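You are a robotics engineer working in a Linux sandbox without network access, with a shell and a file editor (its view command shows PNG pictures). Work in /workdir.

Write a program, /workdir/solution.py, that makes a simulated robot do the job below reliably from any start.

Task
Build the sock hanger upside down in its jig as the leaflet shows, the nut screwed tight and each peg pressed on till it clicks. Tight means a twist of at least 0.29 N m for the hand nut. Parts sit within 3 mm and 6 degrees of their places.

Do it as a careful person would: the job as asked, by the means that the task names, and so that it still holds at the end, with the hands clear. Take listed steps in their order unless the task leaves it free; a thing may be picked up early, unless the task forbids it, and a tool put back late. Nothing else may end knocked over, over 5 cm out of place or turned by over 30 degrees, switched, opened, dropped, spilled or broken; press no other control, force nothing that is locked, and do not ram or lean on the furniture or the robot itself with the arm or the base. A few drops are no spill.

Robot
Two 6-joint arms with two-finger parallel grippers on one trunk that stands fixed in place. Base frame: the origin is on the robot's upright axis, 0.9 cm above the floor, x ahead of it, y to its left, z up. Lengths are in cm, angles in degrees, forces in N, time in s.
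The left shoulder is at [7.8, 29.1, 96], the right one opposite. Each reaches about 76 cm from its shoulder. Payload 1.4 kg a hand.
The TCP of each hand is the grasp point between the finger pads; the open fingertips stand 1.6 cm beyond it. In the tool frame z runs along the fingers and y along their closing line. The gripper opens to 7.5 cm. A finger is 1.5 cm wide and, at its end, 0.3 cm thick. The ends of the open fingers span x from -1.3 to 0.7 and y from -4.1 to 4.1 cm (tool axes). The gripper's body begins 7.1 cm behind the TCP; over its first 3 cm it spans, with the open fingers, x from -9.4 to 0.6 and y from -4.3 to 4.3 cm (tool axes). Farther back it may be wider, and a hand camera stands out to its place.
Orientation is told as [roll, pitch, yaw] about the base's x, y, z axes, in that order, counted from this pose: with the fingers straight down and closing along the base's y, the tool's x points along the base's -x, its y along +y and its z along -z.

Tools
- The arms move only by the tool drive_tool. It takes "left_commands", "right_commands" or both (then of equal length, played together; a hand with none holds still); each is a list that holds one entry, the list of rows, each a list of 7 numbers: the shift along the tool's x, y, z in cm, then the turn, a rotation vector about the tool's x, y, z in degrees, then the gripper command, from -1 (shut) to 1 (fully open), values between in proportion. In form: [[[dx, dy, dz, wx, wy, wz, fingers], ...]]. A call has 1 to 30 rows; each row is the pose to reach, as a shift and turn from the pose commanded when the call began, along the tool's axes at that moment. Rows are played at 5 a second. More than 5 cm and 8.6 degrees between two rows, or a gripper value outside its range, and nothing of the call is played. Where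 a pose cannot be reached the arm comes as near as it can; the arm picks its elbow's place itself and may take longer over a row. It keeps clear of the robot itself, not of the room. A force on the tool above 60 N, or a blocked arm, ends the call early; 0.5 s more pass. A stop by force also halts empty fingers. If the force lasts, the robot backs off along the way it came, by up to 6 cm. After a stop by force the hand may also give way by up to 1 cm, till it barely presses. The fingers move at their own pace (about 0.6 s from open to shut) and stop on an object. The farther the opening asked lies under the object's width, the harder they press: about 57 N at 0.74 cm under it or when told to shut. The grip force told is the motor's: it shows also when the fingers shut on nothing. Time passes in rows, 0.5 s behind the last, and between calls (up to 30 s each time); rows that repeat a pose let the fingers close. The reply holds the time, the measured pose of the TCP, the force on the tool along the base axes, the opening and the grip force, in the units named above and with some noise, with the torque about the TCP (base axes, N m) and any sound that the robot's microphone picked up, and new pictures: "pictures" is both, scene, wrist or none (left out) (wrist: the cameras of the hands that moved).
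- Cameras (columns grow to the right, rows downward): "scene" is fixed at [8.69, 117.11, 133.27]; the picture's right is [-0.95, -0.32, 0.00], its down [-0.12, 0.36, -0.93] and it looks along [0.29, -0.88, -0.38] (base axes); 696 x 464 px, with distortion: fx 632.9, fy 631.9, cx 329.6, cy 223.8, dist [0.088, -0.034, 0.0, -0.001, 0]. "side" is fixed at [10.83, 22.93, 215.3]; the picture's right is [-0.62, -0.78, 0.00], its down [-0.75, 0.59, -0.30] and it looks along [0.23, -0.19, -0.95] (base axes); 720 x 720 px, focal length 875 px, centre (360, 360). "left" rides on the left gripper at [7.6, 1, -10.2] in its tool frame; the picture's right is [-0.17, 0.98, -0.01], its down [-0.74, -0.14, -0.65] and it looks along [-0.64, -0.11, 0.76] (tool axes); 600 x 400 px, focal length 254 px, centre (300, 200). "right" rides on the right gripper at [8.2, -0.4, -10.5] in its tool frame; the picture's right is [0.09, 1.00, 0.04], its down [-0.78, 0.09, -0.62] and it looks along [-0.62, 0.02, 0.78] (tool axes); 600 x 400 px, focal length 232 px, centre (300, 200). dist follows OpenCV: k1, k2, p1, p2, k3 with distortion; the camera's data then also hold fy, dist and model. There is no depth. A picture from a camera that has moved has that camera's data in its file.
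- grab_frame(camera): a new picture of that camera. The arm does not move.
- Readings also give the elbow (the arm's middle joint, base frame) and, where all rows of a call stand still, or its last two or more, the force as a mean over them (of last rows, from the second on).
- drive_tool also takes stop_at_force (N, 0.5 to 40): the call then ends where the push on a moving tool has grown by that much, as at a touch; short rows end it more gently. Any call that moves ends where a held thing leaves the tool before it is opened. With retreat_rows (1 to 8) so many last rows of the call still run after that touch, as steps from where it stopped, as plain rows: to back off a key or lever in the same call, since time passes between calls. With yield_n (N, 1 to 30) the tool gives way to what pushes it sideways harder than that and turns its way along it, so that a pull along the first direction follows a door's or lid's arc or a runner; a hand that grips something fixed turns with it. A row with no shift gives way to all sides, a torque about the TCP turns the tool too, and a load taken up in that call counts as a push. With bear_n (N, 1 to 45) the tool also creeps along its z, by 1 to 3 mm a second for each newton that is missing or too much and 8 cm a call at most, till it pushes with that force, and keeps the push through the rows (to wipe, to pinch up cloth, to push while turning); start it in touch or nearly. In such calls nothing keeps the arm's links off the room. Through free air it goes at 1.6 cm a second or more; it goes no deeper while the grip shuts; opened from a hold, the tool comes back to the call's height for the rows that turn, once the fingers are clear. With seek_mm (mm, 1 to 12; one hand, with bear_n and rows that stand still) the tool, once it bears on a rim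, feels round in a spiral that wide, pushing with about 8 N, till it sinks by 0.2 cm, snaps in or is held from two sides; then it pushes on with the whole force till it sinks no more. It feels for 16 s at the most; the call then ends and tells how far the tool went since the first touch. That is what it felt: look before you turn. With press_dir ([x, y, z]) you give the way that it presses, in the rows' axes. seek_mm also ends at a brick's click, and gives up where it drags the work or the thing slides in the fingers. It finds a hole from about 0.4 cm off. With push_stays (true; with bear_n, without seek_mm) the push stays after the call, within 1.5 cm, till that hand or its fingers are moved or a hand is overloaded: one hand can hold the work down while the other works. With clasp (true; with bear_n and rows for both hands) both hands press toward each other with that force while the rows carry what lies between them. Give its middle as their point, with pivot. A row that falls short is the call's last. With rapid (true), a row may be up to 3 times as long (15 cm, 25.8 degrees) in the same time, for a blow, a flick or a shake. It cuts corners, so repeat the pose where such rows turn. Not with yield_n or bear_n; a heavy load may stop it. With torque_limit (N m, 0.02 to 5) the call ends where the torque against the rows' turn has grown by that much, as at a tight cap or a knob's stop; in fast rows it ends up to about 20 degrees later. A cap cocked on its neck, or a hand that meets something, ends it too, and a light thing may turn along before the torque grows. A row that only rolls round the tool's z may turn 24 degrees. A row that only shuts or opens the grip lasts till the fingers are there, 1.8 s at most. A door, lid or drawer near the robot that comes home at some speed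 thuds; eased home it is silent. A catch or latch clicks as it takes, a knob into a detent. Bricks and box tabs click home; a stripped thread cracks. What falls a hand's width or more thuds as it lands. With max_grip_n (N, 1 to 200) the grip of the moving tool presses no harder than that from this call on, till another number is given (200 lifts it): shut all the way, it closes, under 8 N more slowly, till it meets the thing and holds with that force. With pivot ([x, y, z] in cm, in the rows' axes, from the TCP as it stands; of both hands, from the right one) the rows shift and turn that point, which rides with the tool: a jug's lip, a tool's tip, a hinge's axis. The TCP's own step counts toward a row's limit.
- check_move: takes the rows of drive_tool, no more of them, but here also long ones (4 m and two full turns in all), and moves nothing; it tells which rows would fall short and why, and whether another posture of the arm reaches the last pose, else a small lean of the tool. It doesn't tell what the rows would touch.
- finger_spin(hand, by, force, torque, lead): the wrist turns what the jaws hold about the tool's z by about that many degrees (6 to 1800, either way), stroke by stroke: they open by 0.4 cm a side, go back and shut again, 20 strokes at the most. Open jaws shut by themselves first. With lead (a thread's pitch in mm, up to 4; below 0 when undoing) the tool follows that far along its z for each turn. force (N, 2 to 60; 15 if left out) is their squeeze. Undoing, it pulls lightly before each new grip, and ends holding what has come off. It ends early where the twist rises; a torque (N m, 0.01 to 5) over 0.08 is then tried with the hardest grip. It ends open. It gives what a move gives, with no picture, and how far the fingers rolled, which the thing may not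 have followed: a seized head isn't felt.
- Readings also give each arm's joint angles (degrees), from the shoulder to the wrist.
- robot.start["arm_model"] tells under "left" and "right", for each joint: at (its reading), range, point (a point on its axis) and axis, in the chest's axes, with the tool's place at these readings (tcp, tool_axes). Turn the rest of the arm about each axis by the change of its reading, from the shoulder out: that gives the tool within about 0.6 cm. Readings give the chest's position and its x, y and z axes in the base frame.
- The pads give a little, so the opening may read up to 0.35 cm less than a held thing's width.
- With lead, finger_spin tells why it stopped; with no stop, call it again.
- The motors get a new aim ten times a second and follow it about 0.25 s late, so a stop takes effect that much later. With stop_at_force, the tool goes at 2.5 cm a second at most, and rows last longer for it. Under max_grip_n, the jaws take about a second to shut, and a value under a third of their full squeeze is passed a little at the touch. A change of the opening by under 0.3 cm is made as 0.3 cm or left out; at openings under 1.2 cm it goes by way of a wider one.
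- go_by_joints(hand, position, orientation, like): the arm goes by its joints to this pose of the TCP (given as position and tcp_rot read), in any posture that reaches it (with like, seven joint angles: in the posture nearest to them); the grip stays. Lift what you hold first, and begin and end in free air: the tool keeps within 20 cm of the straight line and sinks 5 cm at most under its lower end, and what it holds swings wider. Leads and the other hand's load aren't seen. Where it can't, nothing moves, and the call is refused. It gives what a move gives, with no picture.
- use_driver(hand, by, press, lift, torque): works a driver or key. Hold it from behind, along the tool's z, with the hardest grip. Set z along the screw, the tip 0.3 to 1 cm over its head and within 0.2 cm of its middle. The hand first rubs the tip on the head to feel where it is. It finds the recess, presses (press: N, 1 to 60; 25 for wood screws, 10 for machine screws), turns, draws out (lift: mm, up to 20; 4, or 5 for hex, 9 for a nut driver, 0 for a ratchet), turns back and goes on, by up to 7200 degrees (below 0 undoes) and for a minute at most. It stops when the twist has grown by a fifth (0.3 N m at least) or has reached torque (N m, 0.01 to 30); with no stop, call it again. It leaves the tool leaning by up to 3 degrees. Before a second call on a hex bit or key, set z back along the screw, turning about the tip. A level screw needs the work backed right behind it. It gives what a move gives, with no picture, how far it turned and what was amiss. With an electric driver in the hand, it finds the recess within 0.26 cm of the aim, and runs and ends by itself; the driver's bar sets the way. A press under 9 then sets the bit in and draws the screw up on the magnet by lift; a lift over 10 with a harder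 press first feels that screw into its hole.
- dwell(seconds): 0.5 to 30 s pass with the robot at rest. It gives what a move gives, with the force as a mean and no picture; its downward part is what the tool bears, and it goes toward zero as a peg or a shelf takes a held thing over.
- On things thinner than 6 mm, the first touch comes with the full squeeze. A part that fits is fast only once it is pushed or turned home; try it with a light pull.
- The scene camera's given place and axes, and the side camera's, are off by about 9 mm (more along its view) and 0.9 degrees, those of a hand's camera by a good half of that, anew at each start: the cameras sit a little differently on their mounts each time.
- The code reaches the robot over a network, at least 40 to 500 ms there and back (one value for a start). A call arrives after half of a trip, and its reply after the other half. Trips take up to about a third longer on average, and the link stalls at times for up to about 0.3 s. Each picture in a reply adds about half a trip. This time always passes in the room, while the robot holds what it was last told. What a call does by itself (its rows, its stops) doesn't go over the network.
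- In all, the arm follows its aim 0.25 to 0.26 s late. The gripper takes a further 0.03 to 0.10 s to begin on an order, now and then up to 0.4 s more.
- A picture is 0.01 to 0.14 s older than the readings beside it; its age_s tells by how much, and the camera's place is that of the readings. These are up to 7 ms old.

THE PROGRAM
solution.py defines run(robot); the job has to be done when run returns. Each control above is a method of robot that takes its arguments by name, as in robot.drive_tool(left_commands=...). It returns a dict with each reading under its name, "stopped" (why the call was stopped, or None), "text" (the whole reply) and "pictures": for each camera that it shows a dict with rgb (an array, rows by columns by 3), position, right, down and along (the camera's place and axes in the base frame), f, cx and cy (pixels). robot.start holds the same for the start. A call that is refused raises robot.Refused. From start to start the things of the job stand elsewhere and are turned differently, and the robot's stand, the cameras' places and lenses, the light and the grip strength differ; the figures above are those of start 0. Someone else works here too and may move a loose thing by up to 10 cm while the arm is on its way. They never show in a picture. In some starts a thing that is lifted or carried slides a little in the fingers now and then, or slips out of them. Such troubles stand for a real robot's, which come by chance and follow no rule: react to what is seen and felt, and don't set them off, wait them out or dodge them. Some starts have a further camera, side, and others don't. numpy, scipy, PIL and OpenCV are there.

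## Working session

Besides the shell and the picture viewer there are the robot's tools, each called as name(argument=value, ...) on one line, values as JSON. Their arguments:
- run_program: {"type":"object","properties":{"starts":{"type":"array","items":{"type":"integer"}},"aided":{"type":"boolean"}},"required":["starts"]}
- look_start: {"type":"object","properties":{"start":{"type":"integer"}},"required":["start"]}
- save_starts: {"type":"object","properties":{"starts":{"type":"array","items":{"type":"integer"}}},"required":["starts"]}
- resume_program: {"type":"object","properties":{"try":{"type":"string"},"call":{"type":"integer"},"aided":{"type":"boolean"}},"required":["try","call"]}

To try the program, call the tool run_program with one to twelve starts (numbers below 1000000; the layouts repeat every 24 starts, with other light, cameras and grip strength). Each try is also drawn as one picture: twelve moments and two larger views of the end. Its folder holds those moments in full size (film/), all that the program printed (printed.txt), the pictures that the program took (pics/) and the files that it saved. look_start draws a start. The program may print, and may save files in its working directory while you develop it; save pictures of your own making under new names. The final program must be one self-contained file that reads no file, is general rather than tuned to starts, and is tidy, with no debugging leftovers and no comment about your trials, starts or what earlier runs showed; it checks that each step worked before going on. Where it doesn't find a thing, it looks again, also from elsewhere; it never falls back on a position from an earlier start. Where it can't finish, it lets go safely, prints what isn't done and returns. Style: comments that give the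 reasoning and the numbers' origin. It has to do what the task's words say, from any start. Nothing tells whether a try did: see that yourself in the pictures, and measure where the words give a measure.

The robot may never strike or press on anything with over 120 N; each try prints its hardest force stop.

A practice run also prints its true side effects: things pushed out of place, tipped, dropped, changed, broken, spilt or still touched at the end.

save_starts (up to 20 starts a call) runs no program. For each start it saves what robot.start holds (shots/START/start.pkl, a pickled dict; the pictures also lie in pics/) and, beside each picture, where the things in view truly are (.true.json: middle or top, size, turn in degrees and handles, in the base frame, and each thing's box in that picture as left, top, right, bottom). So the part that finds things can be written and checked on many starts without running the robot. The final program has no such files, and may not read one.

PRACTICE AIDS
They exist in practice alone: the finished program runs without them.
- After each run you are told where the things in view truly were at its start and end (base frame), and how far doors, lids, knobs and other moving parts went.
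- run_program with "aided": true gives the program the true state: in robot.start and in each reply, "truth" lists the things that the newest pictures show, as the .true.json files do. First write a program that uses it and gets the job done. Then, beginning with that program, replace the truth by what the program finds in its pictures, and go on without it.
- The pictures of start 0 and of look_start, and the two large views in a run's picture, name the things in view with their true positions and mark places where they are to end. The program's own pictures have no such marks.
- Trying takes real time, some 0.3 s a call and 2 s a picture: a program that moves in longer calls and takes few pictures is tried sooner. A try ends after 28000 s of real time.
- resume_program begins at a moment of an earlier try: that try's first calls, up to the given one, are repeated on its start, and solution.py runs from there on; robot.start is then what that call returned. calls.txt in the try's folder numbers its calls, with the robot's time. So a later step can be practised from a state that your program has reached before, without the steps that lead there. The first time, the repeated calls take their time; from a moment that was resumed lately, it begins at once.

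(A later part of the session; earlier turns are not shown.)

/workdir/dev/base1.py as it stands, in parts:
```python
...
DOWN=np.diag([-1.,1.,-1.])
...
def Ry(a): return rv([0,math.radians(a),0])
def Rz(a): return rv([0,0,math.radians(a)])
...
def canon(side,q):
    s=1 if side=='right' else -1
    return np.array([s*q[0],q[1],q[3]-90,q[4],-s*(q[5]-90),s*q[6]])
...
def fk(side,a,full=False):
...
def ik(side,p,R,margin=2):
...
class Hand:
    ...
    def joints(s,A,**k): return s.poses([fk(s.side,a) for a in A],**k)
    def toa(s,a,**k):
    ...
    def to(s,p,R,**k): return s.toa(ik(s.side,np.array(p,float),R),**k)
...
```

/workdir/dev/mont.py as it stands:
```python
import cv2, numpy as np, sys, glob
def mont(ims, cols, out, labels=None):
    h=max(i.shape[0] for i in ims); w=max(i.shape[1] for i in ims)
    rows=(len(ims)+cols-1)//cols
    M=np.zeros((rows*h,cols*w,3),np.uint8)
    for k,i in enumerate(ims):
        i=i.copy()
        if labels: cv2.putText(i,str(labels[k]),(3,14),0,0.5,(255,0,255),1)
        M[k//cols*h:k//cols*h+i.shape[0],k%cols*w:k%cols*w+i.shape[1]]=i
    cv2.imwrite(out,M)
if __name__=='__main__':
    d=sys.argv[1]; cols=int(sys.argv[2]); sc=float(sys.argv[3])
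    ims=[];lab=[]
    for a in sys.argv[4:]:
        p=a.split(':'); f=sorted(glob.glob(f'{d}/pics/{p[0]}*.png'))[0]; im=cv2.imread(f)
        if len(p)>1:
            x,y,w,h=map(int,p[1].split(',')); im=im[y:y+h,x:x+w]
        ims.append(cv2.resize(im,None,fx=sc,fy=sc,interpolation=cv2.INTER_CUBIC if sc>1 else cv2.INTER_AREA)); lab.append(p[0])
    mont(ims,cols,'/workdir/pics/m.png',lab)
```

run_program(starts=[0])

```text
start 0: the program crashed; ended at 14 s after 10 calls; force stops 0; side effects: none; picture: runs/004_start0/film.png
truly, at the start (base frame, cm): hanger arm middle [39.3, 27.4, 74.2], turned -47.0 degrees; hanger arm middle [51.4, 42.1, 74.2], turned -179.0 degrees; hanger arm middle [33.2, 12.1, 74.2], turned -73.0 degrees; hanger arm middle [55.2, 35.7, 74.2], turned 12.0 degrees; clamp disc middle [51.4, 25.2, 73.5], turned 0.0 degrees; swivel peg middle [40.7, -18.9, 73.9], turned 146.0 degrees; swivel peg middle [57.7, -10.0, 73.9], turned -135.0 degrees; swivel peg middle [40.0, -7.2, 74.7], turned -171.0 degrees; swivel peg middle [60.0, 6.2, 74.8], turned 89.0 degrees; swivel peg middle [59.2, 12.0, 74.8], turned -152.0 degrees; swivel peg middle [48.1, -3.0, 74.8], turned 61.0 degrees; swivel peg middle [49.8, -38.1, 73.9], turned -145.0 degrees; swivel peg middle [65.8, -28.3, 73.9], turned -114.0 degrees; hand nut middle [36.3, -21.0, 74.4], turned -131.0 degrees; swivel peg middle [39.2, -11.9, 73.9], turned -96.0 degrees; hanger hub middle [51.3, 6.6, 79.1], turned -82.0 degrees
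truly, at the end (base frame, cm): hanger arm middle [39.3, 27.4, 74.2], turned -47.0 degrees; hanger arm middle [51.4, 42.1, 74.2], turned -179.0 degrees; hanger arm middle [33.2, 12.1, 74.2], turned -73.0 degrees; hanger arm middle [55.2, 35.7, 74.2], turned 12.0 degrees; clamp disc middle [51.4, 25.2, 73.5], turned 0.0 degrees; swivel peg middle [40.7, -18.9, 73.9], turned 146.0 degrees; swivel peg middle [57.7, -10.0, 73.9], turned -135.0 degrees; swivel peg middle [40.0, -7.2, 74.7], turned -171.0 degrees; swivel peg middle [60.0, 6.2, 74.8], turned 89.0 degrees; swivel peg middle [59.2, 12.0, 74.8], turned -152.0 degrees; swivel peg middle [48.1, -3.0, 74.8], turned 61.0 degrees; swivel peg middle [49.8, -38.1, 73.9], turned -145.0 degrees; swivel peg middle [65.8, -28.3, 73.9], turned -114.0 degrees; hand nut middle [36.3, -21.0, 74.4], turned -131.0 degrees; swivel peg middle [39.2, -11.9, 73.9], turned -96.0 degrees; pin board middle [51.3, -23.4, 73.9], turned -106.0 degrees
Traceback (most recent call last):
  File "solution.py", line 89, in run
    t=both([[t]+[t+D*x for x in seq] for t in T])
  File "solution.py", line 75, in both
    r=robot.drive_tool(**kw)
Refused: row 3 steps farther than a row can; nothing moved
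```

```bash
cd /workdir; cat > /tmp/d.py <<'E'
import pickle,glob,numpy as np
np.set_printoptions(precision=2,suppress=True,linewidth=220)
o=pickle.load(open(sorted(glob.glob('runs/*/out.pkl'))[-1],'rb'))
for n in dict.fromkeys(x[0] for x in o):
    X=[x for x in o if x[0]==n]
    if X[0][3] is None: print(n,*X[0][2]); continue
    for h in (0,1):
        e=np.array([x[2][h] for x in X]);p=np.array([x[3][h] for x in X]); print(n,'%.1f'%X[-1][1],e.mean(0),e.std(0),p.mean(0),p.std(0))
E
python3 /tmp/d.py
```

```text
none 1.1 [-0.1  -0.88 -0.28  0.63  0.5  -0.53] [0.24 0.41 0.22 0.58 0.54 0.41] [-0.03  0.02  0.68] [0.28 0.17 0.21]
none 1.1 [ 0.02 -0.79 -0.04  0.58 -0.64  0.44] [0.26 0.34 0.15 0.68 0.43 0.37] [-0.09 -0.12  0.58] [0.23 0.33 0.35]
```

```bash
cd /workdir; sed -i 's/r=robot.drive_tool(\*\*kw)/r=robot.drive_tool(rapid=True,**kw)/' solution.py
```

```text
(no output)
```

run_program(starts=[0], aided=true)

```text
start 0: the program ran to its end; ended at 153 s after 61 calls; force stops 0; side effects: none; picture: runs/005_start0/film.png
truly, at the start (base frame, cm): hanger arm middle [39.3, 27.4, 74.2], turned -47.0 degrees; hanger arm middle [51.4, 42.1, 74.2], turned -179.0 degrees; hanger arm middle [33.2, 12.1, 74.2], turned -73.0 degrees; hanger arm middle [55.2, 35.7, 74.2], turned 12.0 degrees; clamp disc middle [51.4, 25.2, 73.5], turned 0.0 degrees; swivel peg middle [40.7, -18.9, 73.9], turned 146.0 degrees; swivel peg middle [57.7, -10.0, 73.9], turned -135.0 degrees; swivel peg middle [40.0, -7.2, 74.7], turned -171.0 degrees; swivel peg middle [60.0, 6.2, 74.8], turned 89.0 degrees; swivel peg middle [59.2, 12.0, 74.8], turned -152.0 degrees; swivel peg middle [48.1, -3.0, 74.8], turned 61.0 degrees; swivel peg middle [49.8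, -38.1, 73.9], turned -145.0 degrees; swivel peg middle [65.8, -28.3, 73.9], turned -114.0 degrees; hand nut middle [36.3, -21.0, 74.4], turned -131.0 degrees; swivel peg middle [39.2, -11.9, 73.9], turned -96.0 degrees; hanger hub middle [51.3, 6.6, 79.1], turned -82.0 degrees
truly, at the end (base frame, cm): hanger arm middle [39.3, 27.4, 74.2], turned -47.0 degrees; hanger arm middle [51.4, 42.1, 74.2], turned -179.0 degrees; hanger arm middle [33.2, 12.1, 74.2], turned -73.0 degrees; hanger arm middle [55.2, 35.7, 74.2], turned 12.0 degrees; clamp disc middle [51.4, 25.2, 73.5], turned 0.0 degrees; swivel peg middle [40.7, -18.9, 73.9], turned 146.0 degrees; swivel peg middle [57.7, -10.0, 73.9], turned -135.0 degrees; swivel peg middle [40.0, -7.2, 74.7], turned -171.0 degrees; swivel peg middle [60.0, 6.2, 74.8], turned 89.0 degrees; swivel peg middle [59.2, 12.0, 74.8], turned -152.0 degrees; swivel peg middle [48.1, -3.0, 74.8], turned 61.0 degrees; swivel peg middle [49.8, -38.1, 73.9], turned -145.0 degrees; swivel peg middle [65.8, -28.3, 73.9], turned -114.0 degrees; hand nut middle [36.3, -21.0, 74.4], turned -131.0 degrees; swivel peg middle [39.2, -11.9, 73.9], turned -96.0 degrees; pin board middle [51.3, -23.4, 73.9], turned -106.0 degrees
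```

```bash
cd /workdir; python3 /tmp/d.py
```

```text
none 1.1 [-0.15 -0.88 -0.31  0.55  0.66 -0.39] [0.22 0.42 0.24 0.61 0.6  0.44] [0.01 0.05 0.69] [0.29 0.19 0.21]
none 1.1 [ 0.14 -0.82  0.18  0.24 -0.87  0.5 ] [0.36 0.33 0.18 0.63 0.43 0.35] [-0.05 -0.1   0.51] [0.23 0.42 0.33]
fast8 2.7 [ 0.09  0.58 -0.01  0.25  0.14  0.09] [0.09 0.21 0.2  0.09 0.08 0.1 ] [-0.18  0.09 -0.37] [0.07 0.05 0.08]
fast8 2.7 [0.1  0.43 0.1  0.22 0.08 0.02] [0.11 0.23 0.31 0.19 0.1  0.08] [-0.21  0.09 -0.5 ] [0.13 0.1  0.34]
fast16 4.3 [0.07 0.54 0.06 0.18 0.08 0.08] [0.05 0.23 0.25 0.22 0.14 0.05] [-0.16  0.08 -0.38] [0.07 0.06 0.16]
fast16 4.3 [ 0.12  0.57 -0.01  0.31  0.07  0.05] [0.08 0.29 0.17 0.18 0.08 0.07] [-0.22  0.13 -0.59] [0.05 0.07 0.24]
slow6 3.5 [ 0.02  0.24  0.12  0.1  -0.13  0.01] [0.04 0.23 0.14 0.15 0.09 0.06] [-0.14 -0.01 -0.21] [0.05 0.06 0.13]
slow6 3.5 [ 0.05  0.38  0.26  0.11 -0.06 -0.05] [0.13 0.15 0.26 0.27 0.14 0.17] [-0.18  0.01 -0.51] [0.1  0.11 0.1 ]
slow10 5.1 [-0.02  0.22 -0.09  0.15  0.03  0.04] [0.09 0.15 0.26 0.14 0.09 0.08] [-0.05 -0.   -0.11] [0.1  0.04 0.15]
slow10 5.1 [ 0.03  0.42  0.07  0.14 -0.07 -0.04] [0.05 0.23 0.19 0.08 0.11 0.09] [-0.11  0.01 -0.42] [0.08 0.05 0.2 ]
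pulse1 1.0 [ 0.    0.   -0.    0.    0.08  0.09] [ 0.    0.07 -0.    0.    0.   -0.09]
pulse1 -1.0 [ 0.  0. -0.  0.  0.  0.] [ 0.22  0.   -0.    0.   -0.08 -0.09]
pulse1 1.3 [ 0.    0.   -0.    0.2   0.    0.18] [-0.22  0.    0.18  0.27  0.08  0.  ]
pulse1 -1.3 [ 0.    0.   -0.36 -0.13 -0.08 -0.09] [ 0.    0.   -0.18 -0.07  0.    0.  ]
pulse1 1.6 [-0.22  0.    0.09  0.27  0.08  0.27] [0.   0.   0.09 0.33 0.   0.09]
pulse1 -1.6 [ 0.22  0.   -0.18 -0.13 -0.15 -0.27] [ 0.    0.   -0.09 -0.07 -0.08 -0.27]
pulse1 2.0 [0.   0.27 0.36 0.47 0.23 0.55] [0.22 0.13 0.09 0.4  0.23 0.36]
pulse1 -2.0 [ 0.22  0.   -0.   -0.13 -0.31 -0.36] [ 0.22  0.   -0.   -0.2  -0.31 -0.36]
pulse1 2.5 [0.   0.6  0.82 0.8  0.38 0.55] [0.22 0.4  1.   0.8  0.46 0.55]
pulse1 -2.5 [-0.22 -0.47 -1.09 -0.67 -0.46 -0.73] [ 0.22 -0.13 -0.55 -0.33 -0.62 -0.55]
pulse1 3.0 [0.44 1.2  0.91 0.87 0.62 1.  ] [0.67 0.87 1.18 1.07 0.77 0.82]
pulse1 -3.0 [-0.44 -0.87 -0.73 -0.6  -0.77 -0.82] [-0.22 -0.33 -0.   -0.13 -1.   -0.82]
pulse2 1.0 [-0.22  0.13  0.27  0.27  0.08  0.27] [0.   0.   0.18 0.27 0.08 0.27]
pulse2 -1.0 [ 0.22  0.   -0.27 -0.2  -0.08 -0.09] [ 0.   -0.07 -0.    0.    0.   -0.18]
pulse2 1.3 [0.22 0.2  0.18 0.4  0.23 0.36] [0.22 0.07 0.36 0.53 0.15 0.27]
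pulse2 -1.3 [ 0.   -0.07 -0.55 -0.27 -0.31 -0.18] [ 0.22  0.   -0.18 -0.13 -0.31 -0.45]
pulse2 1.6 [0.   0.4  0.27 0.53 0.38 0.64] [ 0.44  0.13 -0.    0.4   0.31  0.45]
pulse2 -1.6 [ 0.   -0.07 -0.64 -0.47 -0.46 -0.45] [ 0.   -0.13 -1.27 -0.67 -0.62 -0.45]
pulse2 2.0 [0.22 0.8  0.91 0.87 0.62 0.91] [0.44 0.6  0.45 0.8  0.77 0.64]
pulse2 -2.0 [-0.22 -0.67 -1.09 -0.73 -0.62 -0.64] [-0.22 -0.33 -1.09 -0.8  -0.85 -0.73]
pulse2 2.5 [0.89 1.53 1.09 0.93 0.77 0.82] [0.67 1.47 1.27 1.13 0.92 0.82]
pulse2 -2.5 [-0.67 -0.87 -0.82 -0.87 -0.92 -0.91] [-1.11 -0.67 -0.36 -0.4  -0.92 -1.18]
pulse2 3.0 [1.33 1.33 0.64 1.   1.   1.09] [1.11 1.8  1.27 1.27 1.08 1.09]
pulse2 -3.0 [-0.22 -1.   -1.   -1.07 -1.15 -0.64] [-1.11 -1.07 -1.   -0.8  -1.15 -1.18]
```

save_starts(starts=[24,25,26,27,28,29,30,31,32,33,34,35,36,37,38,39,40,41,42,43])

```text
shots/24: start.pkl, pics/000_scene.true.json, pics/000_right.true.json, pics/000_left.true.json, pics/000_side.true.json
shots/25: start.pkl, pics/000_scene.true.json, pics/000_right.true.json, pics/000_left.true.json, pics/000_side.true.json
shots/26: start.pkl, pics/000_scene.true.json, pics/000_right.true.json, pics/000_left.true.json, pics/000_side.true.json
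shots/27: start.pkl, pics/000_scene.true.json, pics/000_right.true.json, pics/000_left.true.json, pics/000_side.true.json
shots/28: start.pkl, pics/000_scene.true.json, pics/000_right.true.json, pics/000_left.true.json, pics/000_side.true.json
shots/29: start.pkl, pics/000_scene.true.json, pics/000_right.true.json, pics/000_left.true.json, pics/000_side.true.json
shots/30: start.pkl, pics/000_scene.true.json, pics/000_right.true.json, pics/000_left.true.json, pics/000_side.true.json
shots/31: start.pkl, pics/000_scene.true.json, pics/000_right.true.json, pics/000_left.true.json, pics/000_side.true.json
shots/32: start.pkl, pics/000_scene.true.json, pics/000_right.true.json, pics/000_left.true.json, pics/000_side.true.json
shots/33: start.pkl, pics/000_scene.true.json, pics/000_right.true.json, pics/000_left.true.json, pics/000_side.true.json
shots/34: start.pkl, pics/000_scene.true.json, pics/000_right.true.json, pics/000_left.true.json, pics/000_side.true.json
shots/35: start.pkl, pics/000_scene.true.json, pics/000_right.true.json, pics/000_left.true.json, pics/000_side.true.json
shots/36: start.pkl, pics/000_scene.true.json, pics/000_right.true.json, pics/000_left.true.json, pics/000_side.true.json
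shots/37: start.pkl, pics/000_scene.true.json, pics/000_right.true.json, pics/000_left.true.json, pics/000_side.true.json
shots/38: start.pkl, pics/000_scene.true.json, pics/000_right.true.json, pics/000_left.true.json, pics/000_side.true.json
shots/39: start.pkl, pics/000_scene.true.json, pics/000_right.true.json, pics/000_left.true.json, pics/000_side.true.json
shots/40: start.pkl, pics/000_scene.true.json, pics/000_right.true.json, pics/000_left.true.json, pics/000_side.true.json
shots/41: start.pkl, pics/000_scene.true.json, pics/000_right.true.json, pics/000_left.true.json, pics/000_side.true.json
shots/42: start.pkl, pics/000_scene.true.json, pics/000_right.true.json, pics/000_left.true.json, pics/000_side.true.json
shots/43: start.pkl, pics/000_scene.true.json, pics/000_right.true.json, pics/000_left.true.json, pics/000_side.true.json
```

```bash
cd /workdir; cat > /tmp/c.py <<'E'
import json,glob,pickle,cv2,sys,numpy as np
sys.path.insert(0,'dev'); from mont import mont
A={}
for s in list(range(20))+list(range(24,44)):
    th={}
    for f in glob.glob(f'shots/{s}/pics/*.true.json'):
        for t in json.load(open(f))['things']:
            th[(t['name'],tuple(t['centre']))]=t
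    A[s]=list(th.values())
    d=pickle.load(open(f'shots/{s}/start.pkl','rb'))
    print(s,len(d['pictures']),[(t['name'][-3:],t['centre'][:2],t['yaw']) for t in th.values() if t['name'] not in ('hanger arm','swivel peg','clamp disc','hand nut')],[(t['name'],t['tilt']) for t in th.values() if (t['name']!='swivel peg' and t['tilt']>1) or (t['name']=='swivel peg' and not 65<t['tilt']<115)], 'dist' in d['pictures']['left'] or 'dist' in d['pictures']['right'] or '')
pickle.dump(A,open('dev/alltruth.pkl','wb'))
S=[8,15,14,24,39,32]
mont([cv2.resize(cv2.imread(f'shots/{s}/pics/000_side.png') if glob.glob(f'shots/{s}/pics/000_side.png') else cv2.imread(f'shots/{s}/pics/000_scene.png'),(540,540),interpolation=cv2.INTER_AREA) for s in S],3,'pics/m.png',S)
E
python3 /tmp/c.py
```

```text
0 4 [('hub', [51.3, 6.6], -82.0)] [] 
1 4 [('ard', [47.8, -35.7], -85.0)] [] 
2 4 [('hub', [40.7, 3.3], -85.0)] [] 
3 4 [('hub', [45.4, -12.1], -87.0)] [] 
4 4 [('hub', [40.0, 0.8], -93.0)] [] 
5 4 [('hub', [38.9, -7.7], -91.0)] [] 
6 4 [('ard', [43.1, -25.9], -79.0)] [] 
7 4 [('hub', [51.4, 0.0], -93.0)] [] 
8 4 [('ard', [42.6, -36.5], -117.0)] [] 
9 4 [('hub', [48.9, 11.8], -79.0)] [] 
10 4 [('hub', [51.5, 5.6], -88.0)] [] 
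11 4 [('hub', [46.8, -7.6], -88.0)] [] 
12 4 [('hub', [52.4, 2.8], -102.0)] [] 
13 4 [('hub', [47.0, 1.1], -59.0)] [] 
14 4 [('hub', [40.4, -3.7], -101.0)] [] 
15 4 [('ard', [22.4, -55.3], -114.0)] [] 
16 4 [('hub', [44.2, -18.3], -97.0)] [] 
17 4 [('hub', [43.1, -3.1], -90.0)] [] 
18 4 [('hub', [52.0, -4.8], -80.0)] [] 
19 4 [('ard', [43.4, -35.6], -77.0)] [] 
24 4 [('hub', [51.3, 6.6], -82.0)] [] 
25 4 [('ard', [47.8, -35.7], -85.0)] [] 
26 4 [('hub', [40.7, 3.3], -85.0)] [] 
27 4 [('hub', [45.4, -12.1], -87.0)] [] 
28 4 [('hub', [40.0, 0.8], -93.0)] [] 
29 4 [('hub', [38.9, -7.7], -91.0)] [] 
30 4 [('ard', [43.1, -25.9], -79.0)] [] 
31 4 [('ard', [45.8, -26.7], -93.0)] [] 
32 4 [('ard', [42.6, -36.5], -117.0)] [] 
33 4 [('hub', [48.9, 11.8], -79.0)] [] 
34 4 [('hub', [51.5, 5.6], -88.0)] [] 
35 4 [('hub', [46.8, -7.6], -88.0)] [] 
36 4 [('hub', [52.4, 2.8], -102.0)] [] 
37 4 [('hub', [47.0, 1.1], -59.0)] [] 
38 4 [('hub', [40.4, -3.7], -101.0)] [] 
39 4 [('hub', [45.7, -36.4], -132.0)] [] 
40 4 [('hub', [44.2, -18.3], -97.0)] [] 
41 4 [('hub', [43.1, -3.1], -90.0)] [] 
42 4 [('hub', [52.0, -4.8], -80.0)] [] 
43 4 [('ard', [43.4, -35.6], -77.0)] [] 
```

View /workdir/pics/m.png

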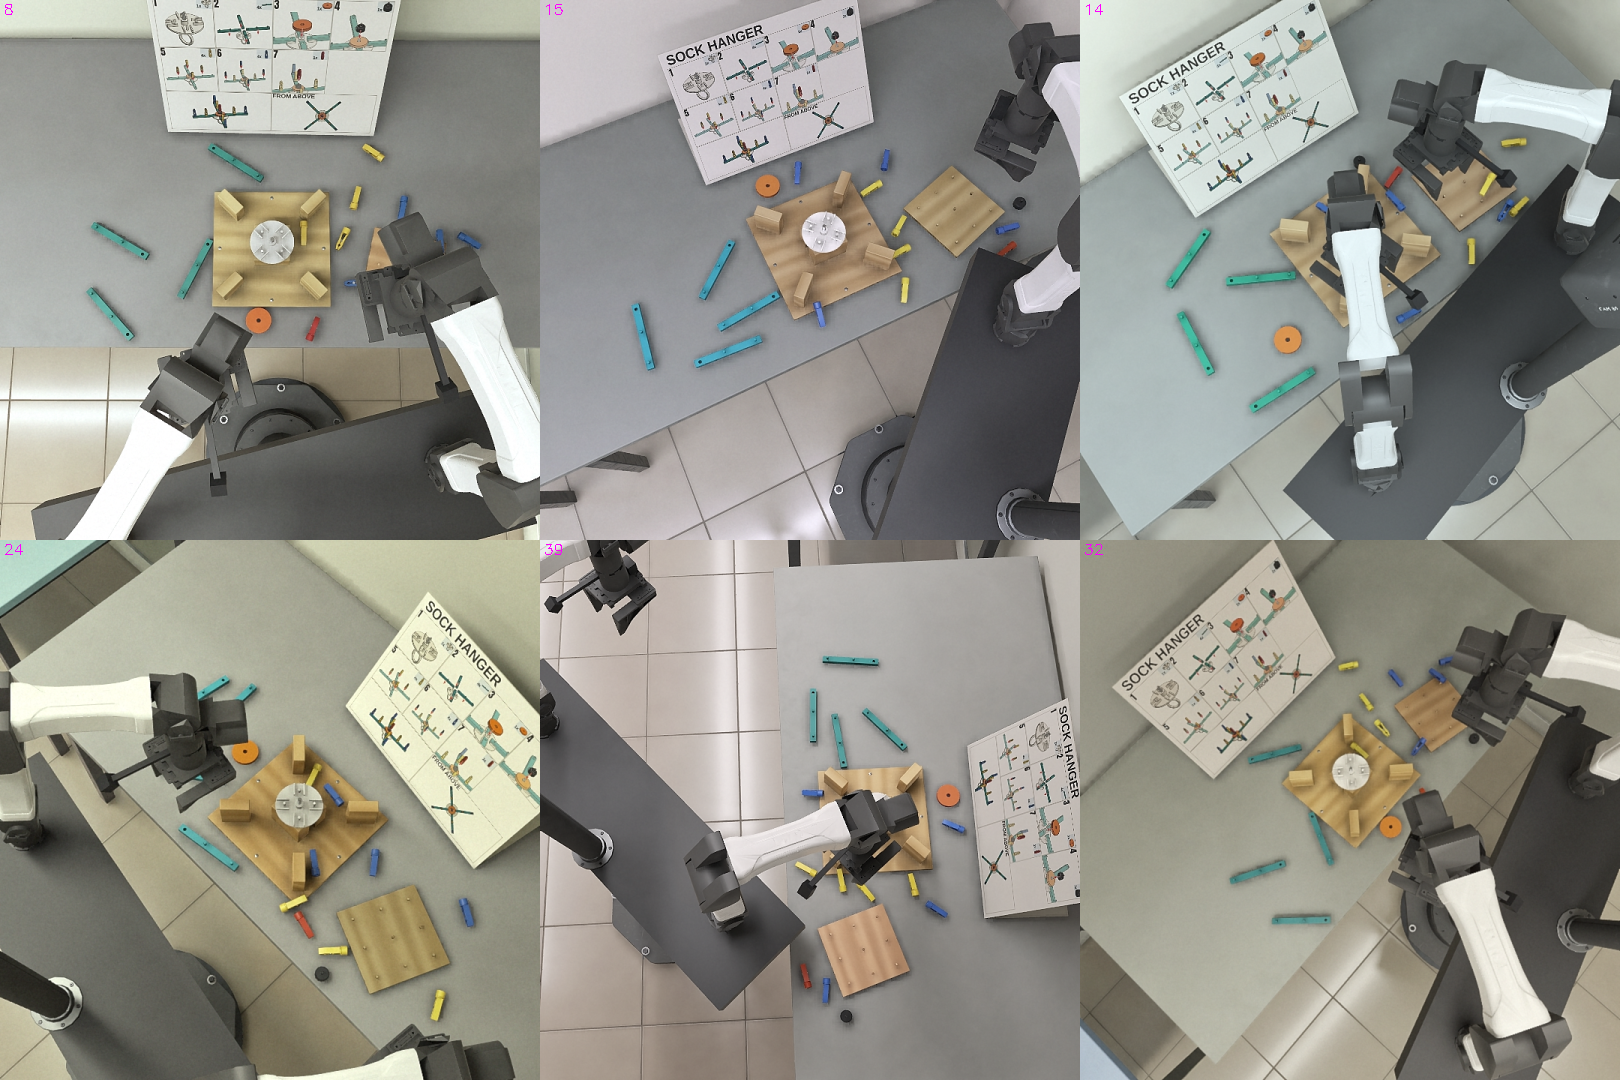

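```bash
cd /workdir; cat > /tmp/kp.py <<'E'
import sys; sys.path.insert(0,'dev')
from base1 import *
for run in ('runs/003_start0','runs/003_start3'):
    log=pickle.load(open(run+'/log.pkl','rb'))
    X=[];Y=[];Q=[]
    for r in log[1:]:
        s=r['side']; a=canon(s,r[s+'_joint angles']); p,R,P,A=fk(s,a,True)
        F=np.array(r[s+'_force']);M=np.array(r[s+'_moment'])
        tau=np.array([A[j]@(np.cross((p-P[j])/100,F)+M) for j in range(6)])
        X.append(a-r['ca']);Y.append(tau);Q.append(r['tag']=='cal')
    X=np.array(X);Y=np.array(Y);Q=np.array(Q)
    for j in range(6):
        k=np.polyfit(X[:,j],Y[:,j],1); print(j,'kp %.1f'%(k[0]*57.3),'off %.2f'%k[1],'res %.2f'%np.std(Y[:,j]-np.polyval(k,X[:,j])),np.percentile(X[Q,j],[2,10,25,50,75,90,98]))
E
python3 /tmp/kp.py
cat > /tmp/lf.py <<'E'
import sys; sys.path.insert(0,'dev')
from base1 import *
from mont import mont
A=pickle.load(open('dev/alltruth.pkl','rb'))
ims=[];lab=[]
for s in A:
    hub=[t for t in A[s] if t['name']=='hanger hub']
    if not hub: continue
    h=hub[0]; d=pickle.load(open(f'shots/{s}/start.pkl','rb')); c=d['pictures']['side']
    im=c['rgb'][...,::-1].copy()
    # the sheet is the largest bright blob beyond the jig
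    P=np.array(h['centre'])+Rz(h['yaw']+90)@[36,0,8]-c['position']
    u=int(c['cx']+c['f']*(P@c['right'])/(P@c['along']));v=int(c['cy']+c['f']*(P@c['down'])/(P@c['along']))
    ex=Rz(h['yaw']+90)@[0,-1,0]; ang=np.degrees(np.arctan2(ex@c['down'],ex@c['right']))
    sc=(P@c['along'])/c['f']*4.6
    M=cv2.getRotationMatrix2D((u,v),ang,sc);M[:,2]+=[135-u,90-v]
    ims.append(cv2.warpAffine(im,M,(270,180),flags=cv2.INTER_CUBIC));lab.append(s)
mont(ims,6,'pics/m.png',lab)
E
python3 /tmp/lf.py
```

```text
0 kp 29.7 off -0.03 res 0.64 [-0.61 -0.43 -0.23  0.03  0.22  0.44  0.62]
1 kp -19.0 off -0.04 res 0.79 [-1.74 -1.48 -1.25 -0.63  1.24  1.49  1.88]
2 kp 120.2 off 0.27 res 0.92 [-1.23 -1.12 -0.94 -0.41  1.19  1.57  2.11]
3 kp -20.3 off 0.17 res 1.36 [-2.04 -1.58 -1.31 -0.73  1.65  1.84  2.18]
4 kp 3.2 off -0.05 res 0.19 [-1.74 -1.58 -1.32 -1.04  1.33  1.67  1.79]
5 kp 5.3 off -0.00 res 0.17 [-1.77 -1.08 -0.93 -0.49  0.98  1.3   1.39]
0 kp 48.8 off -0.02 res 0.64 [-0.52 -0.45 -0.26  0.03  0.37  0.56  0.61]
1 kp -22.5 off -0.02 res 0.86 [-1.69 -1.54 -1.32 -0.76  1.46  1.57  2.02]
2 kp 124.0 off 0.32 res 0.83 [-1.48 -1.27 -0.99 -0.16  1.41  1.6   2.02]
3 kp -24.4 off 0.30 res 1.39 [-2.02 -1.68 -1.41 -0.82  1.8   2.    2.36]
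4 kp 2.9 off -0.07 res 0.20 [-1.81 -1.65 -1.48 -1.04  1.5   1.72  1.9 ]
5 kp 6.5 off -0.01 res 0.17 [-1.51 -1.04 -0.87 -0.52  0.93  1.12  1.35]
```

View /workdir/pics/m.png

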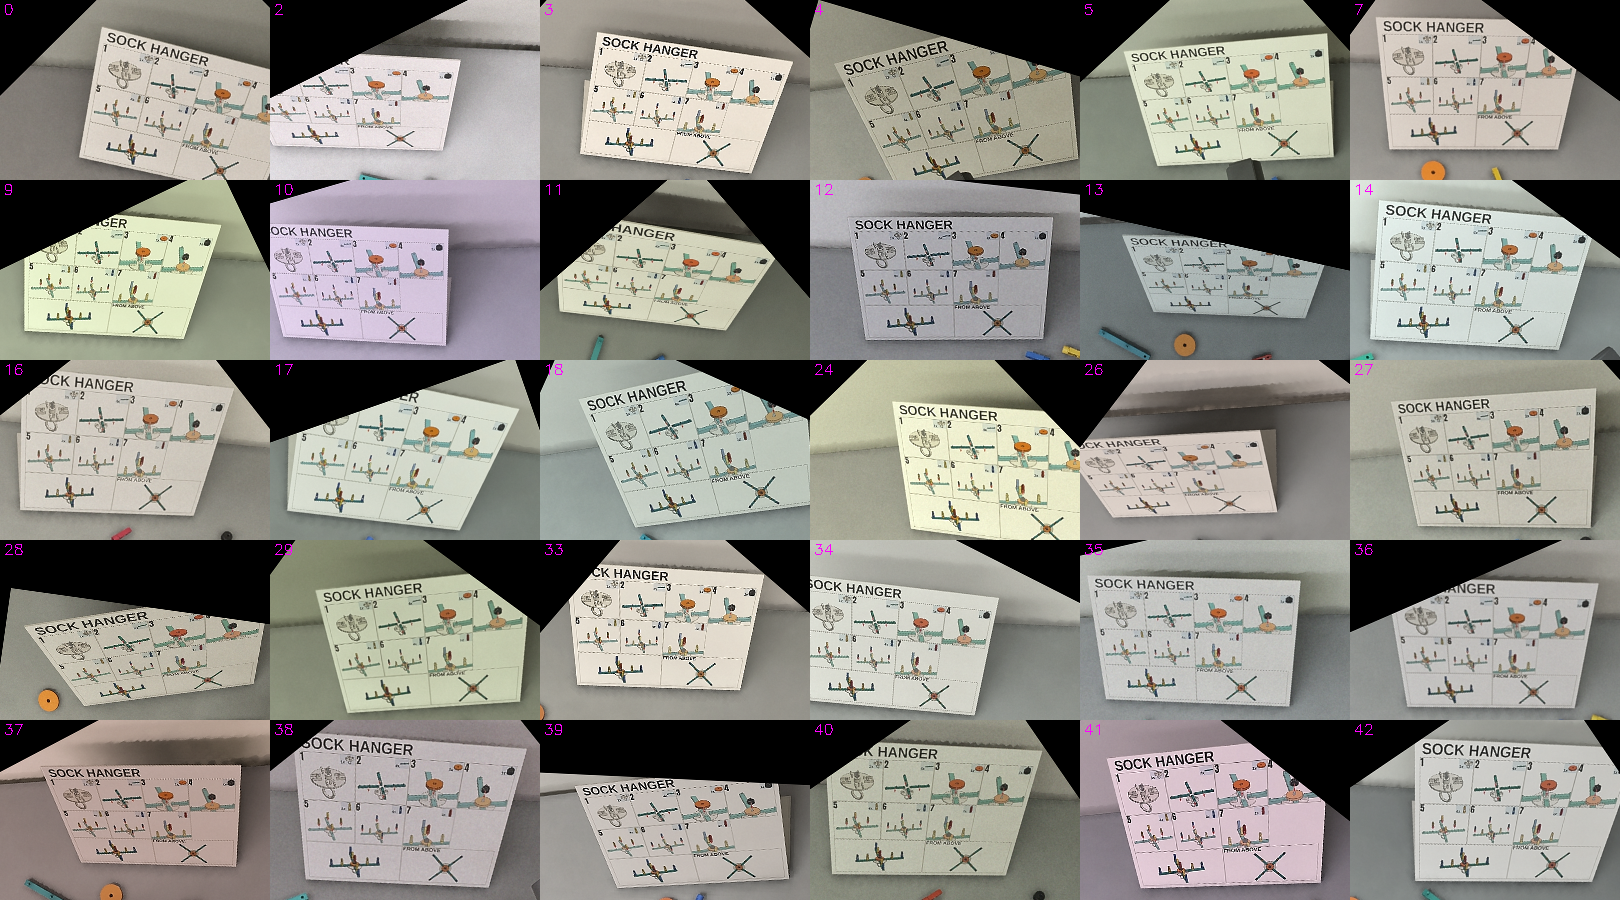

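```bash
cd /workdir; cat dev/base1.py > solution.py; cat >> solution.py <<'E'
def run(robot):
    log=[robot.start]
    L=Hand(robot,'left',log); R=Hand(robot,'right',log)
    T=robot.start['truth']
    def get(n,near): return min([t for t in T if t['name']==n],key=lambda t:np.hypot(t['centre'][0]-near[0],t['centre'][1]-near[1]))
    tz=get('clamp disc',(0,0))['foot_top_z'][0]
    def view(h,c,az,tilt,off,tag):
        Rr=Rz(az)@Ry(-tilt)@DOWN; p=np.array(c)-Rr@off
        a=ik(h.side,p,Rr,3)
        if a is None: return
        h.tag=''; h.toa(a); h.tag=tag; h.joints([a],pictures='wrist'); h.tag=''
    def up(h):
        a=h.ca.copy(); a[1]-=14; h.toa(a)
    try:
        L.to([30,40,97],DOWN); R.to([30,-30,99],DOWN)
        hub=np.array(get('hanger hub',(0,0))['centre']); hub[2]=tz+8.5
        az0=np.degrees(np.arctan2(hub[1]+30,hub[0]-6))
        for az,tilt in ((-60,0),(0,0),(60,0)): view(R,hub,az0+az,tilt,[-1,0,15],'jig')
        for az,tilt,off in ((95,0,[2,0,6.5]),(45,-10,[2,0,7]),(0,-5,[3,0,6.5]),(-50,-15,[2,0,7.5]),(-95,0,[2,0,6.5]),(-90,35,[5,0,4]),(-45,45,[6,0,3]),(0,45,[6,0,3]),(0,62,[7,0,1.5]),(45,45,[6,0,3]),(90,35,[5,0,4])):
            view(R,hub,az0+az,tilt,off,'hub')
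        R.to([40,-30,97],Ry(-20)@DOWN)
        R.tag='leaf'; R.to([50,-15,97],Rz(10)@Ry(-35)@DOWN,pictures='wrist'); R.tag='board'; R.to([38,-38,95],DOWN,pictures='wrist');R.to([38,-42,90],Rz(-50)@Ry(-15)@DOWN,pictures='wrist');R.to([42,-38,84],Ry(-30)@DOWN,pictures='wrist')
        c=get('swivel peg',(45,-55))['centre']; az0=np.degrees(np.arctan2(c[1]+30,c[0]-6))
        view(R,c,az0,10,[1,0,12],'peg')
        for az,tilt,off in ((-80,0,[3,0,5.5]),(0,10,[4,0,5]),(80,0,[3,0,5.5]),(70,45,[7,0,2]),(25,50,[7,0,1.5]),(-20,50,[7,0,1.5]),(-65,45,[7,0,2])): view(R,c,az0+az,tilt,off,'peg')
        up(R); R.to([35,-40,97],DOWN)
        c=get('hanger arm',(45,30))['centre']; az0=np.degrees(np.arctan2(c[1]-30,c[0]-6))
        view(L,c,az0,0,[1,0,14],'arm')
        for az,tilt,off in ((60,0,[3,0,6]),(0,0,[4,0,5]),(-80,0,[3,0,5.5]),(-70,45,[7,0,3]),(-25,45,[7,0,3]),(20,45,[7,0,3])): view(L,c,az0+az,tilt,off,'arm')
        up(L); L.to([35,20,99],DOWN)
        az0=np.degrees(np.arctan2(hub[1]-30,hub[0]-6))
        for az,tilt in ((0,15),(40,20)): view(L,hub,az0+az,tilt,[0,0,14],'jig')
        L.to([35,25,99],DOWN)
        # the right hand as the left camera sees it
        La=ik('left',np.array([38,16,106.]),Rz(-90)@Ry(-68)@DOWN); L.toa(La)
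        for yaw in (-75,0,45,90,140):
            R.to(np.array([36,-4,93.])+Rz(yaw)@[-4.4,0,0],Rz(yaw)@DOWN); L.tag='hand'; L.joints([La],pictures='both'); L.tag=''
        for g in (0.3,-0.3,-0.7,-1,1):
            L.tag='gap'; L.joints([La]*3,g=g,pictures='wrist'); L.tag=''
        R.to([30,-30,99],DOWN)
        # pressing on the table
        Rr=Ry(-40)@DOWN; L.to([55,42,92],Rr,g=-1); L.to([55,42,tz+4],Rr); L.to([55,42,tz+1],Rr); L.to([55,42,tz+0.3],Rr); a0=L.a.copy(); L.tag='press'
        p,_,P,A=fk('left',a0,True); K=np.array([80,80,80,10,10,10.])
        for F in (3,6,10,15,20,25,15,6,0):
            tau=np.array([A[j]@np.cross((p-P[j])/100,[0,0,-F]) for j in range(6)]); L.toa(a0+np.degrees(tau/K)); L.joints([L.ca]*3)
        L.tag='bear'
        for F in (10,20,20): L.joints([L.ca]*8,bear_n=F,press_dir=[float(x) for x in L.cR.T@[0,0,-1]])
        L.joints([L.ca]*3)
    finally:
        pickle.dump(log,open('log.pkl','wb'))
E
```

```text
(no output)
```

run_program(starts=[3,5], aided=true)

```text
start 3: the program ran to its end; ended at 208 s after 102 calls; force stops 0; side effects: none; picture: runs/007_start3/film.png
truly, at the start (base frame, cm): hanger arm middle [31.9, 18.1, 75.6], turned -89.0 degrees; hanger arm middle [41.1, 18.1, 75.6], turned 93.0 degrees; hanger arm middle [27.2, 2.9, 75.6], turned -84.0 degrees; hanger arm middle [38.6, 3.4, 75.6], turned 167.0 degrees; clamp disc middle [61.9, 6.8, 75.0], turned 38.0 degrees; swivel peg middle [38.4, -27.2, 75.3], turned -108.0 degrees; swivel peg middle [58.3, -43.1, 75.3], turned 177.0 degrees; swivel peg middle [51.4, -36.0, 75.7], turned -6.0 degrees; swivel peg middle [64.4, -17.1, 75.3], turned 169.0 degrees; swivel peg middle [63.9, -12.8, 75.3], turned 7.0 degrees; swivel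 peg middle [52.9, -52.1, 75.3], turned -111.0 degrees; swivel peg middle [29.8, -27.2, 75.3], turned 75.0 degrees; swivel peg middle [36.1, -32.9, 76.2], turned -38.0 degrees; hand nut middle [66.4, -32.5, 75.9], turned 64.0 degrees; swivel peg middle [32.5, -37.6, 75.3], turned 175.0 degrees; hanger hub middle [45.4, -12.1, 80.4], turned -87.0 degrees
truly, at the end (base frame, cm): hanger arm middle [31.9, 18.1, 75.6], turned -89.0 degrees; hanger arm middle [41.1, 18.1, 75.6], turned 93.0 degrees; hanger arm middle [27.2, 2.9, 75.6], turned -84.0 degrees; hanger arm middle [38.6, 3.4, 75.6], turned 167.0 degrees; clamp disc middle [61.9, 6.8, 75.0], turned 38.0 degrees; swivel peg middle [38.4, -27.2, 75.3], turned -108.0 degrees; swivel peg middle [58.3, -43.1, 75.3], turned 177.0 degrees; swivel peg middle [51.4, -36.0, 75.7], turned -6.0 degrees; swivel peg middle [64.4, -17.1, 75.3], turned 169.0 degrees; swivel peg middle [63.9, -12.8, 75.3], turned 7.0 degrees; swivel peg middle [52.9, -52.1, 75.3], turned -111.0 degrees; swivel peg middle [29.8, -27.2, 75.3], turned 75.0 degrees; swivel peg middle [36.1, -32.9, 76.2], turned -38.0 degrees; hand nut middle [66.4, -32.5, 75.9], turned 64.0 degrees; swivel peg middle [32.5, -37.6, 75.3], turned 175.0 degrees; pin board middle [41.6, -40.6, 75.4], turned -96.0 degrees

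start 5: the program ran to its end; ended at 206 s after 116 calls; force stops 0; side effects: none; picture: runs/007_start5/film.png
truly, at the start (base frame, cm): hanger arm middle [21.6, 17.2, 74.8], turned -89.0 degrees; hanger arm middle [32.6, 8.6, 74.8], turned 7.0 degrees; hanger arm middle [39.1, 17.3, 74.8], turned -62.0 degrees; hanger arm middle [32.3, 27.8, 74.8], turned -90.0 degrees; clamp disc middle [55.8, -14.6, 74.1], turned -15.0 degrees; swivel peg middle [27.6, -40.9, 74.9], turned 177.0 degrees; swivel peg middle [56.8, -20.9, 74.5], turned 29.0 degrees; swivel peg middle [42.1, -36.6, 75.4], turned -56.0 degrees; swivel peg middle [53.5, -33.9, 74.5], turned -70.0 degrees; swivel peg middle [25.9, -14.6, 75.4], turned 179.0 degrees; swivel peg middle [26.5, -8.9, 75.5], turned -97.0 degrees; swivel peg middle [31.6, -50.7, 74.5], turned -101.0 degrees; swivel peg middle [47.3, -33.6, 74.9], turned 11.0 degrees; hand nut middle [26.3, -0.3, 76.0], turned 60.0 degrees; swivel peg middle [42.8, -40.8, 75.4], turned -24.0 degrees; hanger hub middle [38.9, -7.7, 79.9], turned -91.0 degrees
truly, at the end (base frame, cm): hanger arm middle [21.6, 17.2, 74.8], turned -89.0 degrees; hanger arm middle [32.6, 8.6, 74.8], turned 7.0 degrees; hanger arm middle [39.1, 17.3, 74.8], turned -62.0 degrees; hanger arm middle [32.3, 27.8, 74.8], turned -90.0 degrees; clamp disc middle [55.8, -14.6, 74.1], turned -15.0 degrees; swivel peg middle [27.6, -40.9, 74.9], turned 177.0 degrees; swivel peg middle [56.8, -20.9, 74.5], turned 29.0 degrees; swivel peg middle [42.1, -36.6, 75.4], turned -56.0 degrees; swivel peg middle [53.5, -33.9, 74.5], turned -70.0 degrees; swivel peg middle [25.9, -14.6, 75.4], turned 179.0 degrees; swivel peg middle [26.5, -8.9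, 75.5], turned -97.0 degrees; swivel peg middle [31.6, -50.7, 74.5], turned -101.0 degrees; swivel peg middle [47.3, -33.6, 74.9], turned 11.0 degrees; hand nut middle [26.3, -0.3, 76.0], turned 60.0 degrees; swivel peg middle [42.8, -40.8, 75.4], turned -24.0 degrees; pin board middle [37.5, -36.0, 74.5], turned -91.0 degrees
```

```bash
cd /workdir; grep -E '^(press|bear)' runs/006_start5/dbg.txt | awk 'NR%2==0 || NR>18' | cut -c1-330; grep -vE '^(press|bear)' runs/006_start*/dbg.txt | grep -E "\['|\[\"" | cut -c1-300 | head -5;  python3 - <<'E'
import pickle
for s in (3,5):
    log=pickle.load(open(f'/workdir/runs/006_start{s}/log.pkl','rb'))
    print([(i,r['tag']) for i,r in enumerate(log) if i and r['pictures']])
E
```

```text
grep: runs/006_start5/dbg.txt: No such file or directory
grep: runs/006_start*/dbg.txt: No such file or directory
Traceback (most recent call last):
  File "<stdin>", line 3, in <module>
FileNotFoundError: [Errno 2] No such file or directory: '/workdir/runs/006_start3/log.pkl'
```

```bash
cd /workdir; grep -E '^(press|bear)' runs/007_start5/dbg.txt | awk 'NR%2==0 || NR>18' | cut -c1-400; grep -vE '^(press|bear)' runs/007_start*/dbg.txt | grep -E "\['|\[\"" | cut -c1-300 | head -5;  python3 - <<'E'
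import pickle
for s in (3,5):
    log=pickle.load(open(f'/workdir/runs/007_start{s}/log.pkl','rb'))
    d={}
    for i,r in enumerate(log):
        if i and r['pictures']: d.setdefault(r['tag'],[]).append(i)
    print(d)
E
cat > dev/showlog.py <<'E'
import sys,pickle,cv2; sys.path.insert(0,'/workdir/dev')
from mont import mont
log=pickle.load(open(sys.argv[1]+'/log.pkl','rb')); cols=int(sys.argv[2]); sc=float(sys.argv[3]); ims=[]
for a in sys.argv[4:]:
    p=a.split(':'); n=p[0].split('.'); r=log[int(n[0])]; im=r['pictures'][n[1] if len(n)>1 else r['side']]['rgb'][...,::-1]
    if len(p)>1: x,y,w,h=map(int,p[1].split(',')); im=im[y:y+h,x:x+w]
    ims.append(cv2.resize(im,None,fx=sc,fy=sc,interpolation=cv2.INTER_CUBIC if sc>1 else cv2.INTER_AREA))
mont(ims,cols,'/workdir/pics/m.png',[a.split(':')[0] for a in sys.argv[4:]])
E
```

```text
press l t178.2 r0.7 cmd [54.01 41.62 73.79] err [1.51 0.31 1.57] a [ 16.1  46.1  12.7  -8.7 -11.1  13. ] da [ 0.  -1.1 -0.5 -2.1 -0.3  0.1] F [2.1, 1.7, 2.8] 0.0  
press l t180.5 r0.6 cmd [52.38 41.23 72.26] err [3.08 0.71 3.02] a [ 16.1  46.2  12.7  -8.6 -11.1  12.9] da [-0.  -2.  -1.2 -4.1 -0.6 -0. ] F [1.6, 0.6, 5.5] 0.0  
press l t182.8 r0.6 cmd [50.11 40.7  70.39] err [5.27 1.27 4.79] a [ 16.1  46.3  12.7  -8.5 -11.   12.9] da [-0.  -3.3 -2.  -6.7 -0.9 -0. ] F [3.2, 0.0, 6.8] 0.0  
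press l t185.2 r0.6 cmd [47.14 39.99 68.34] err [8.04 1.95 6.62] a [ 16.1  46.4  12.7  -8.1 -10.9  13. ] da [-0.  -5.  -3.1 -9.8 -1.3  0.1] F [-1.0, -0.9, 12.8] 0.0  
press l t187.5 r0.6 cmd [44.06 39.25 66.6 ] err [10.95  2.44  8.1 ] a [ 15.8  46.6  13.   -8.2 -10.8  12.9] da [ -0.3  -6.5  -3.9 -13.3  -1.7  -0. ] F [-1.0, 0.1, 19.7] 0.0  
press l t189.8 r0.6 cmd [40.91 38.48 65.2 ] err [13.8   3.21  9.09] a [ 15.9  46.9  13.2  -8.1 -10.8  12.9] da [ -0.2  -8.   -4.8 -16.7  -2.2  -0. ] F [-1.7, 0.2, 22.7] 0.0  
press l t192.4 r0.9 cmd [47.14 39.99 68.34] err [8.05 1.91 6.61] a [ 16.1  46.5  12.8  -8.3 -10.9  12.9] da [ -0.   -4.9  -3.  -10.   -1.3  -0. ] F [-2.0, -0.9, 16.8] 0.0  
press l t194.9 r0.6 cmd [52.38 41.23 72.26] err [3.14 0.61 2.99] a [ 16.   46.2  12.7  -8.8 -11.1  12.9] da [-0.1 -2.  -1.2 -4.3 -0.6 -0. ] F [-1.3, -0.3, 7.8] 0.0  
press l t197.4 r0.8 cmd [55.58 41.98 75.42] err [ 0.04 -0.14  0.03] a [ 16.   46.1  12.7  -8.8 -11.2  12.9] da [-0.1  0.   0.1 -0.1 -0.1 -0. ] F [-3.0, -0.7, 1.7] 0.0  
bear l t199.7 r1.4 cmd [55.58 41.98 75.42] err [ 0.01 -0.09 -0.16] a [ 16.   46.3  12.7  -9.  -11.2  12.9] da [-0.1  0.2  0.1 -0.3 -0.1 -0. ] F [-12.2, -3.2, 13.9] 0.0  
bear l t201.9 r1.4 cmd [55.58 41.98 75.42] err [ 0.03 -0.2  -0.31] a [ 16.2  46.6  12.7  -9.3 -11.9  12.7] da [ 0.1  0.5  0.1 -0.6 -0.8 -0.2] F [-19.8, -3.7, 24.3] 0.0  
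bear l t204.2 r1.7 cmd [55.58 41.98 75.42] err [ 0.03 -0.2  -0.31] a [ 16.2  46.6  12.7  -9.3 -12.   12.7] da [ 0.1  0.5  0.1 -0.6 -0.9 -0.2] F [-19.8, -3.3, 23.0] 0.0  
bear l t205.5 r0.7 cmd [55.58 41.98 75.42] err [ 0.03 -0.2  -0.31] a [ 16.2  46.6  12.7  -9.3 -12.   12.7] da [ 0.1  0.5  0.1 -0.6 -0.9 -0.2] F [-19.1, -4.1, 22.9] 0.0  
{'hub': [5, 8, 10, 12, 14, 16, 18, 20], 'leaf': [23], 'board': [24, 25, 26], 'peg': [28, 30, 32, 34, 36], 'arm': [41, 43, 45, 47, 49, 51, 53], 'hand': [60, 62, 64, 66, 68], 'gap': [69, 70, 71, 72, 73]}
{'jig': [4, 7, 67, 69], 'hub': [9, 12, 14, 16, 18, 20, 22, 24], 'leaf': [27], 'board': [28, 29, 30], 'peg': [32, 34, 36, 38, 40, 42, 44, 46], 'arm': [51, 53, 55, 57, 59, 61, 63], 'hand': [74, 76, 78, 80, 82], 'gap': [83, 84, 85, 86, 87]}
```

```bash
cd /workdir; python3 dev/showlog.py runs/007_start5 3 0.85 4 7 69 12 20 27 74.left 76.left 80.left 82.left 85 86
```

```text
(no output)
```

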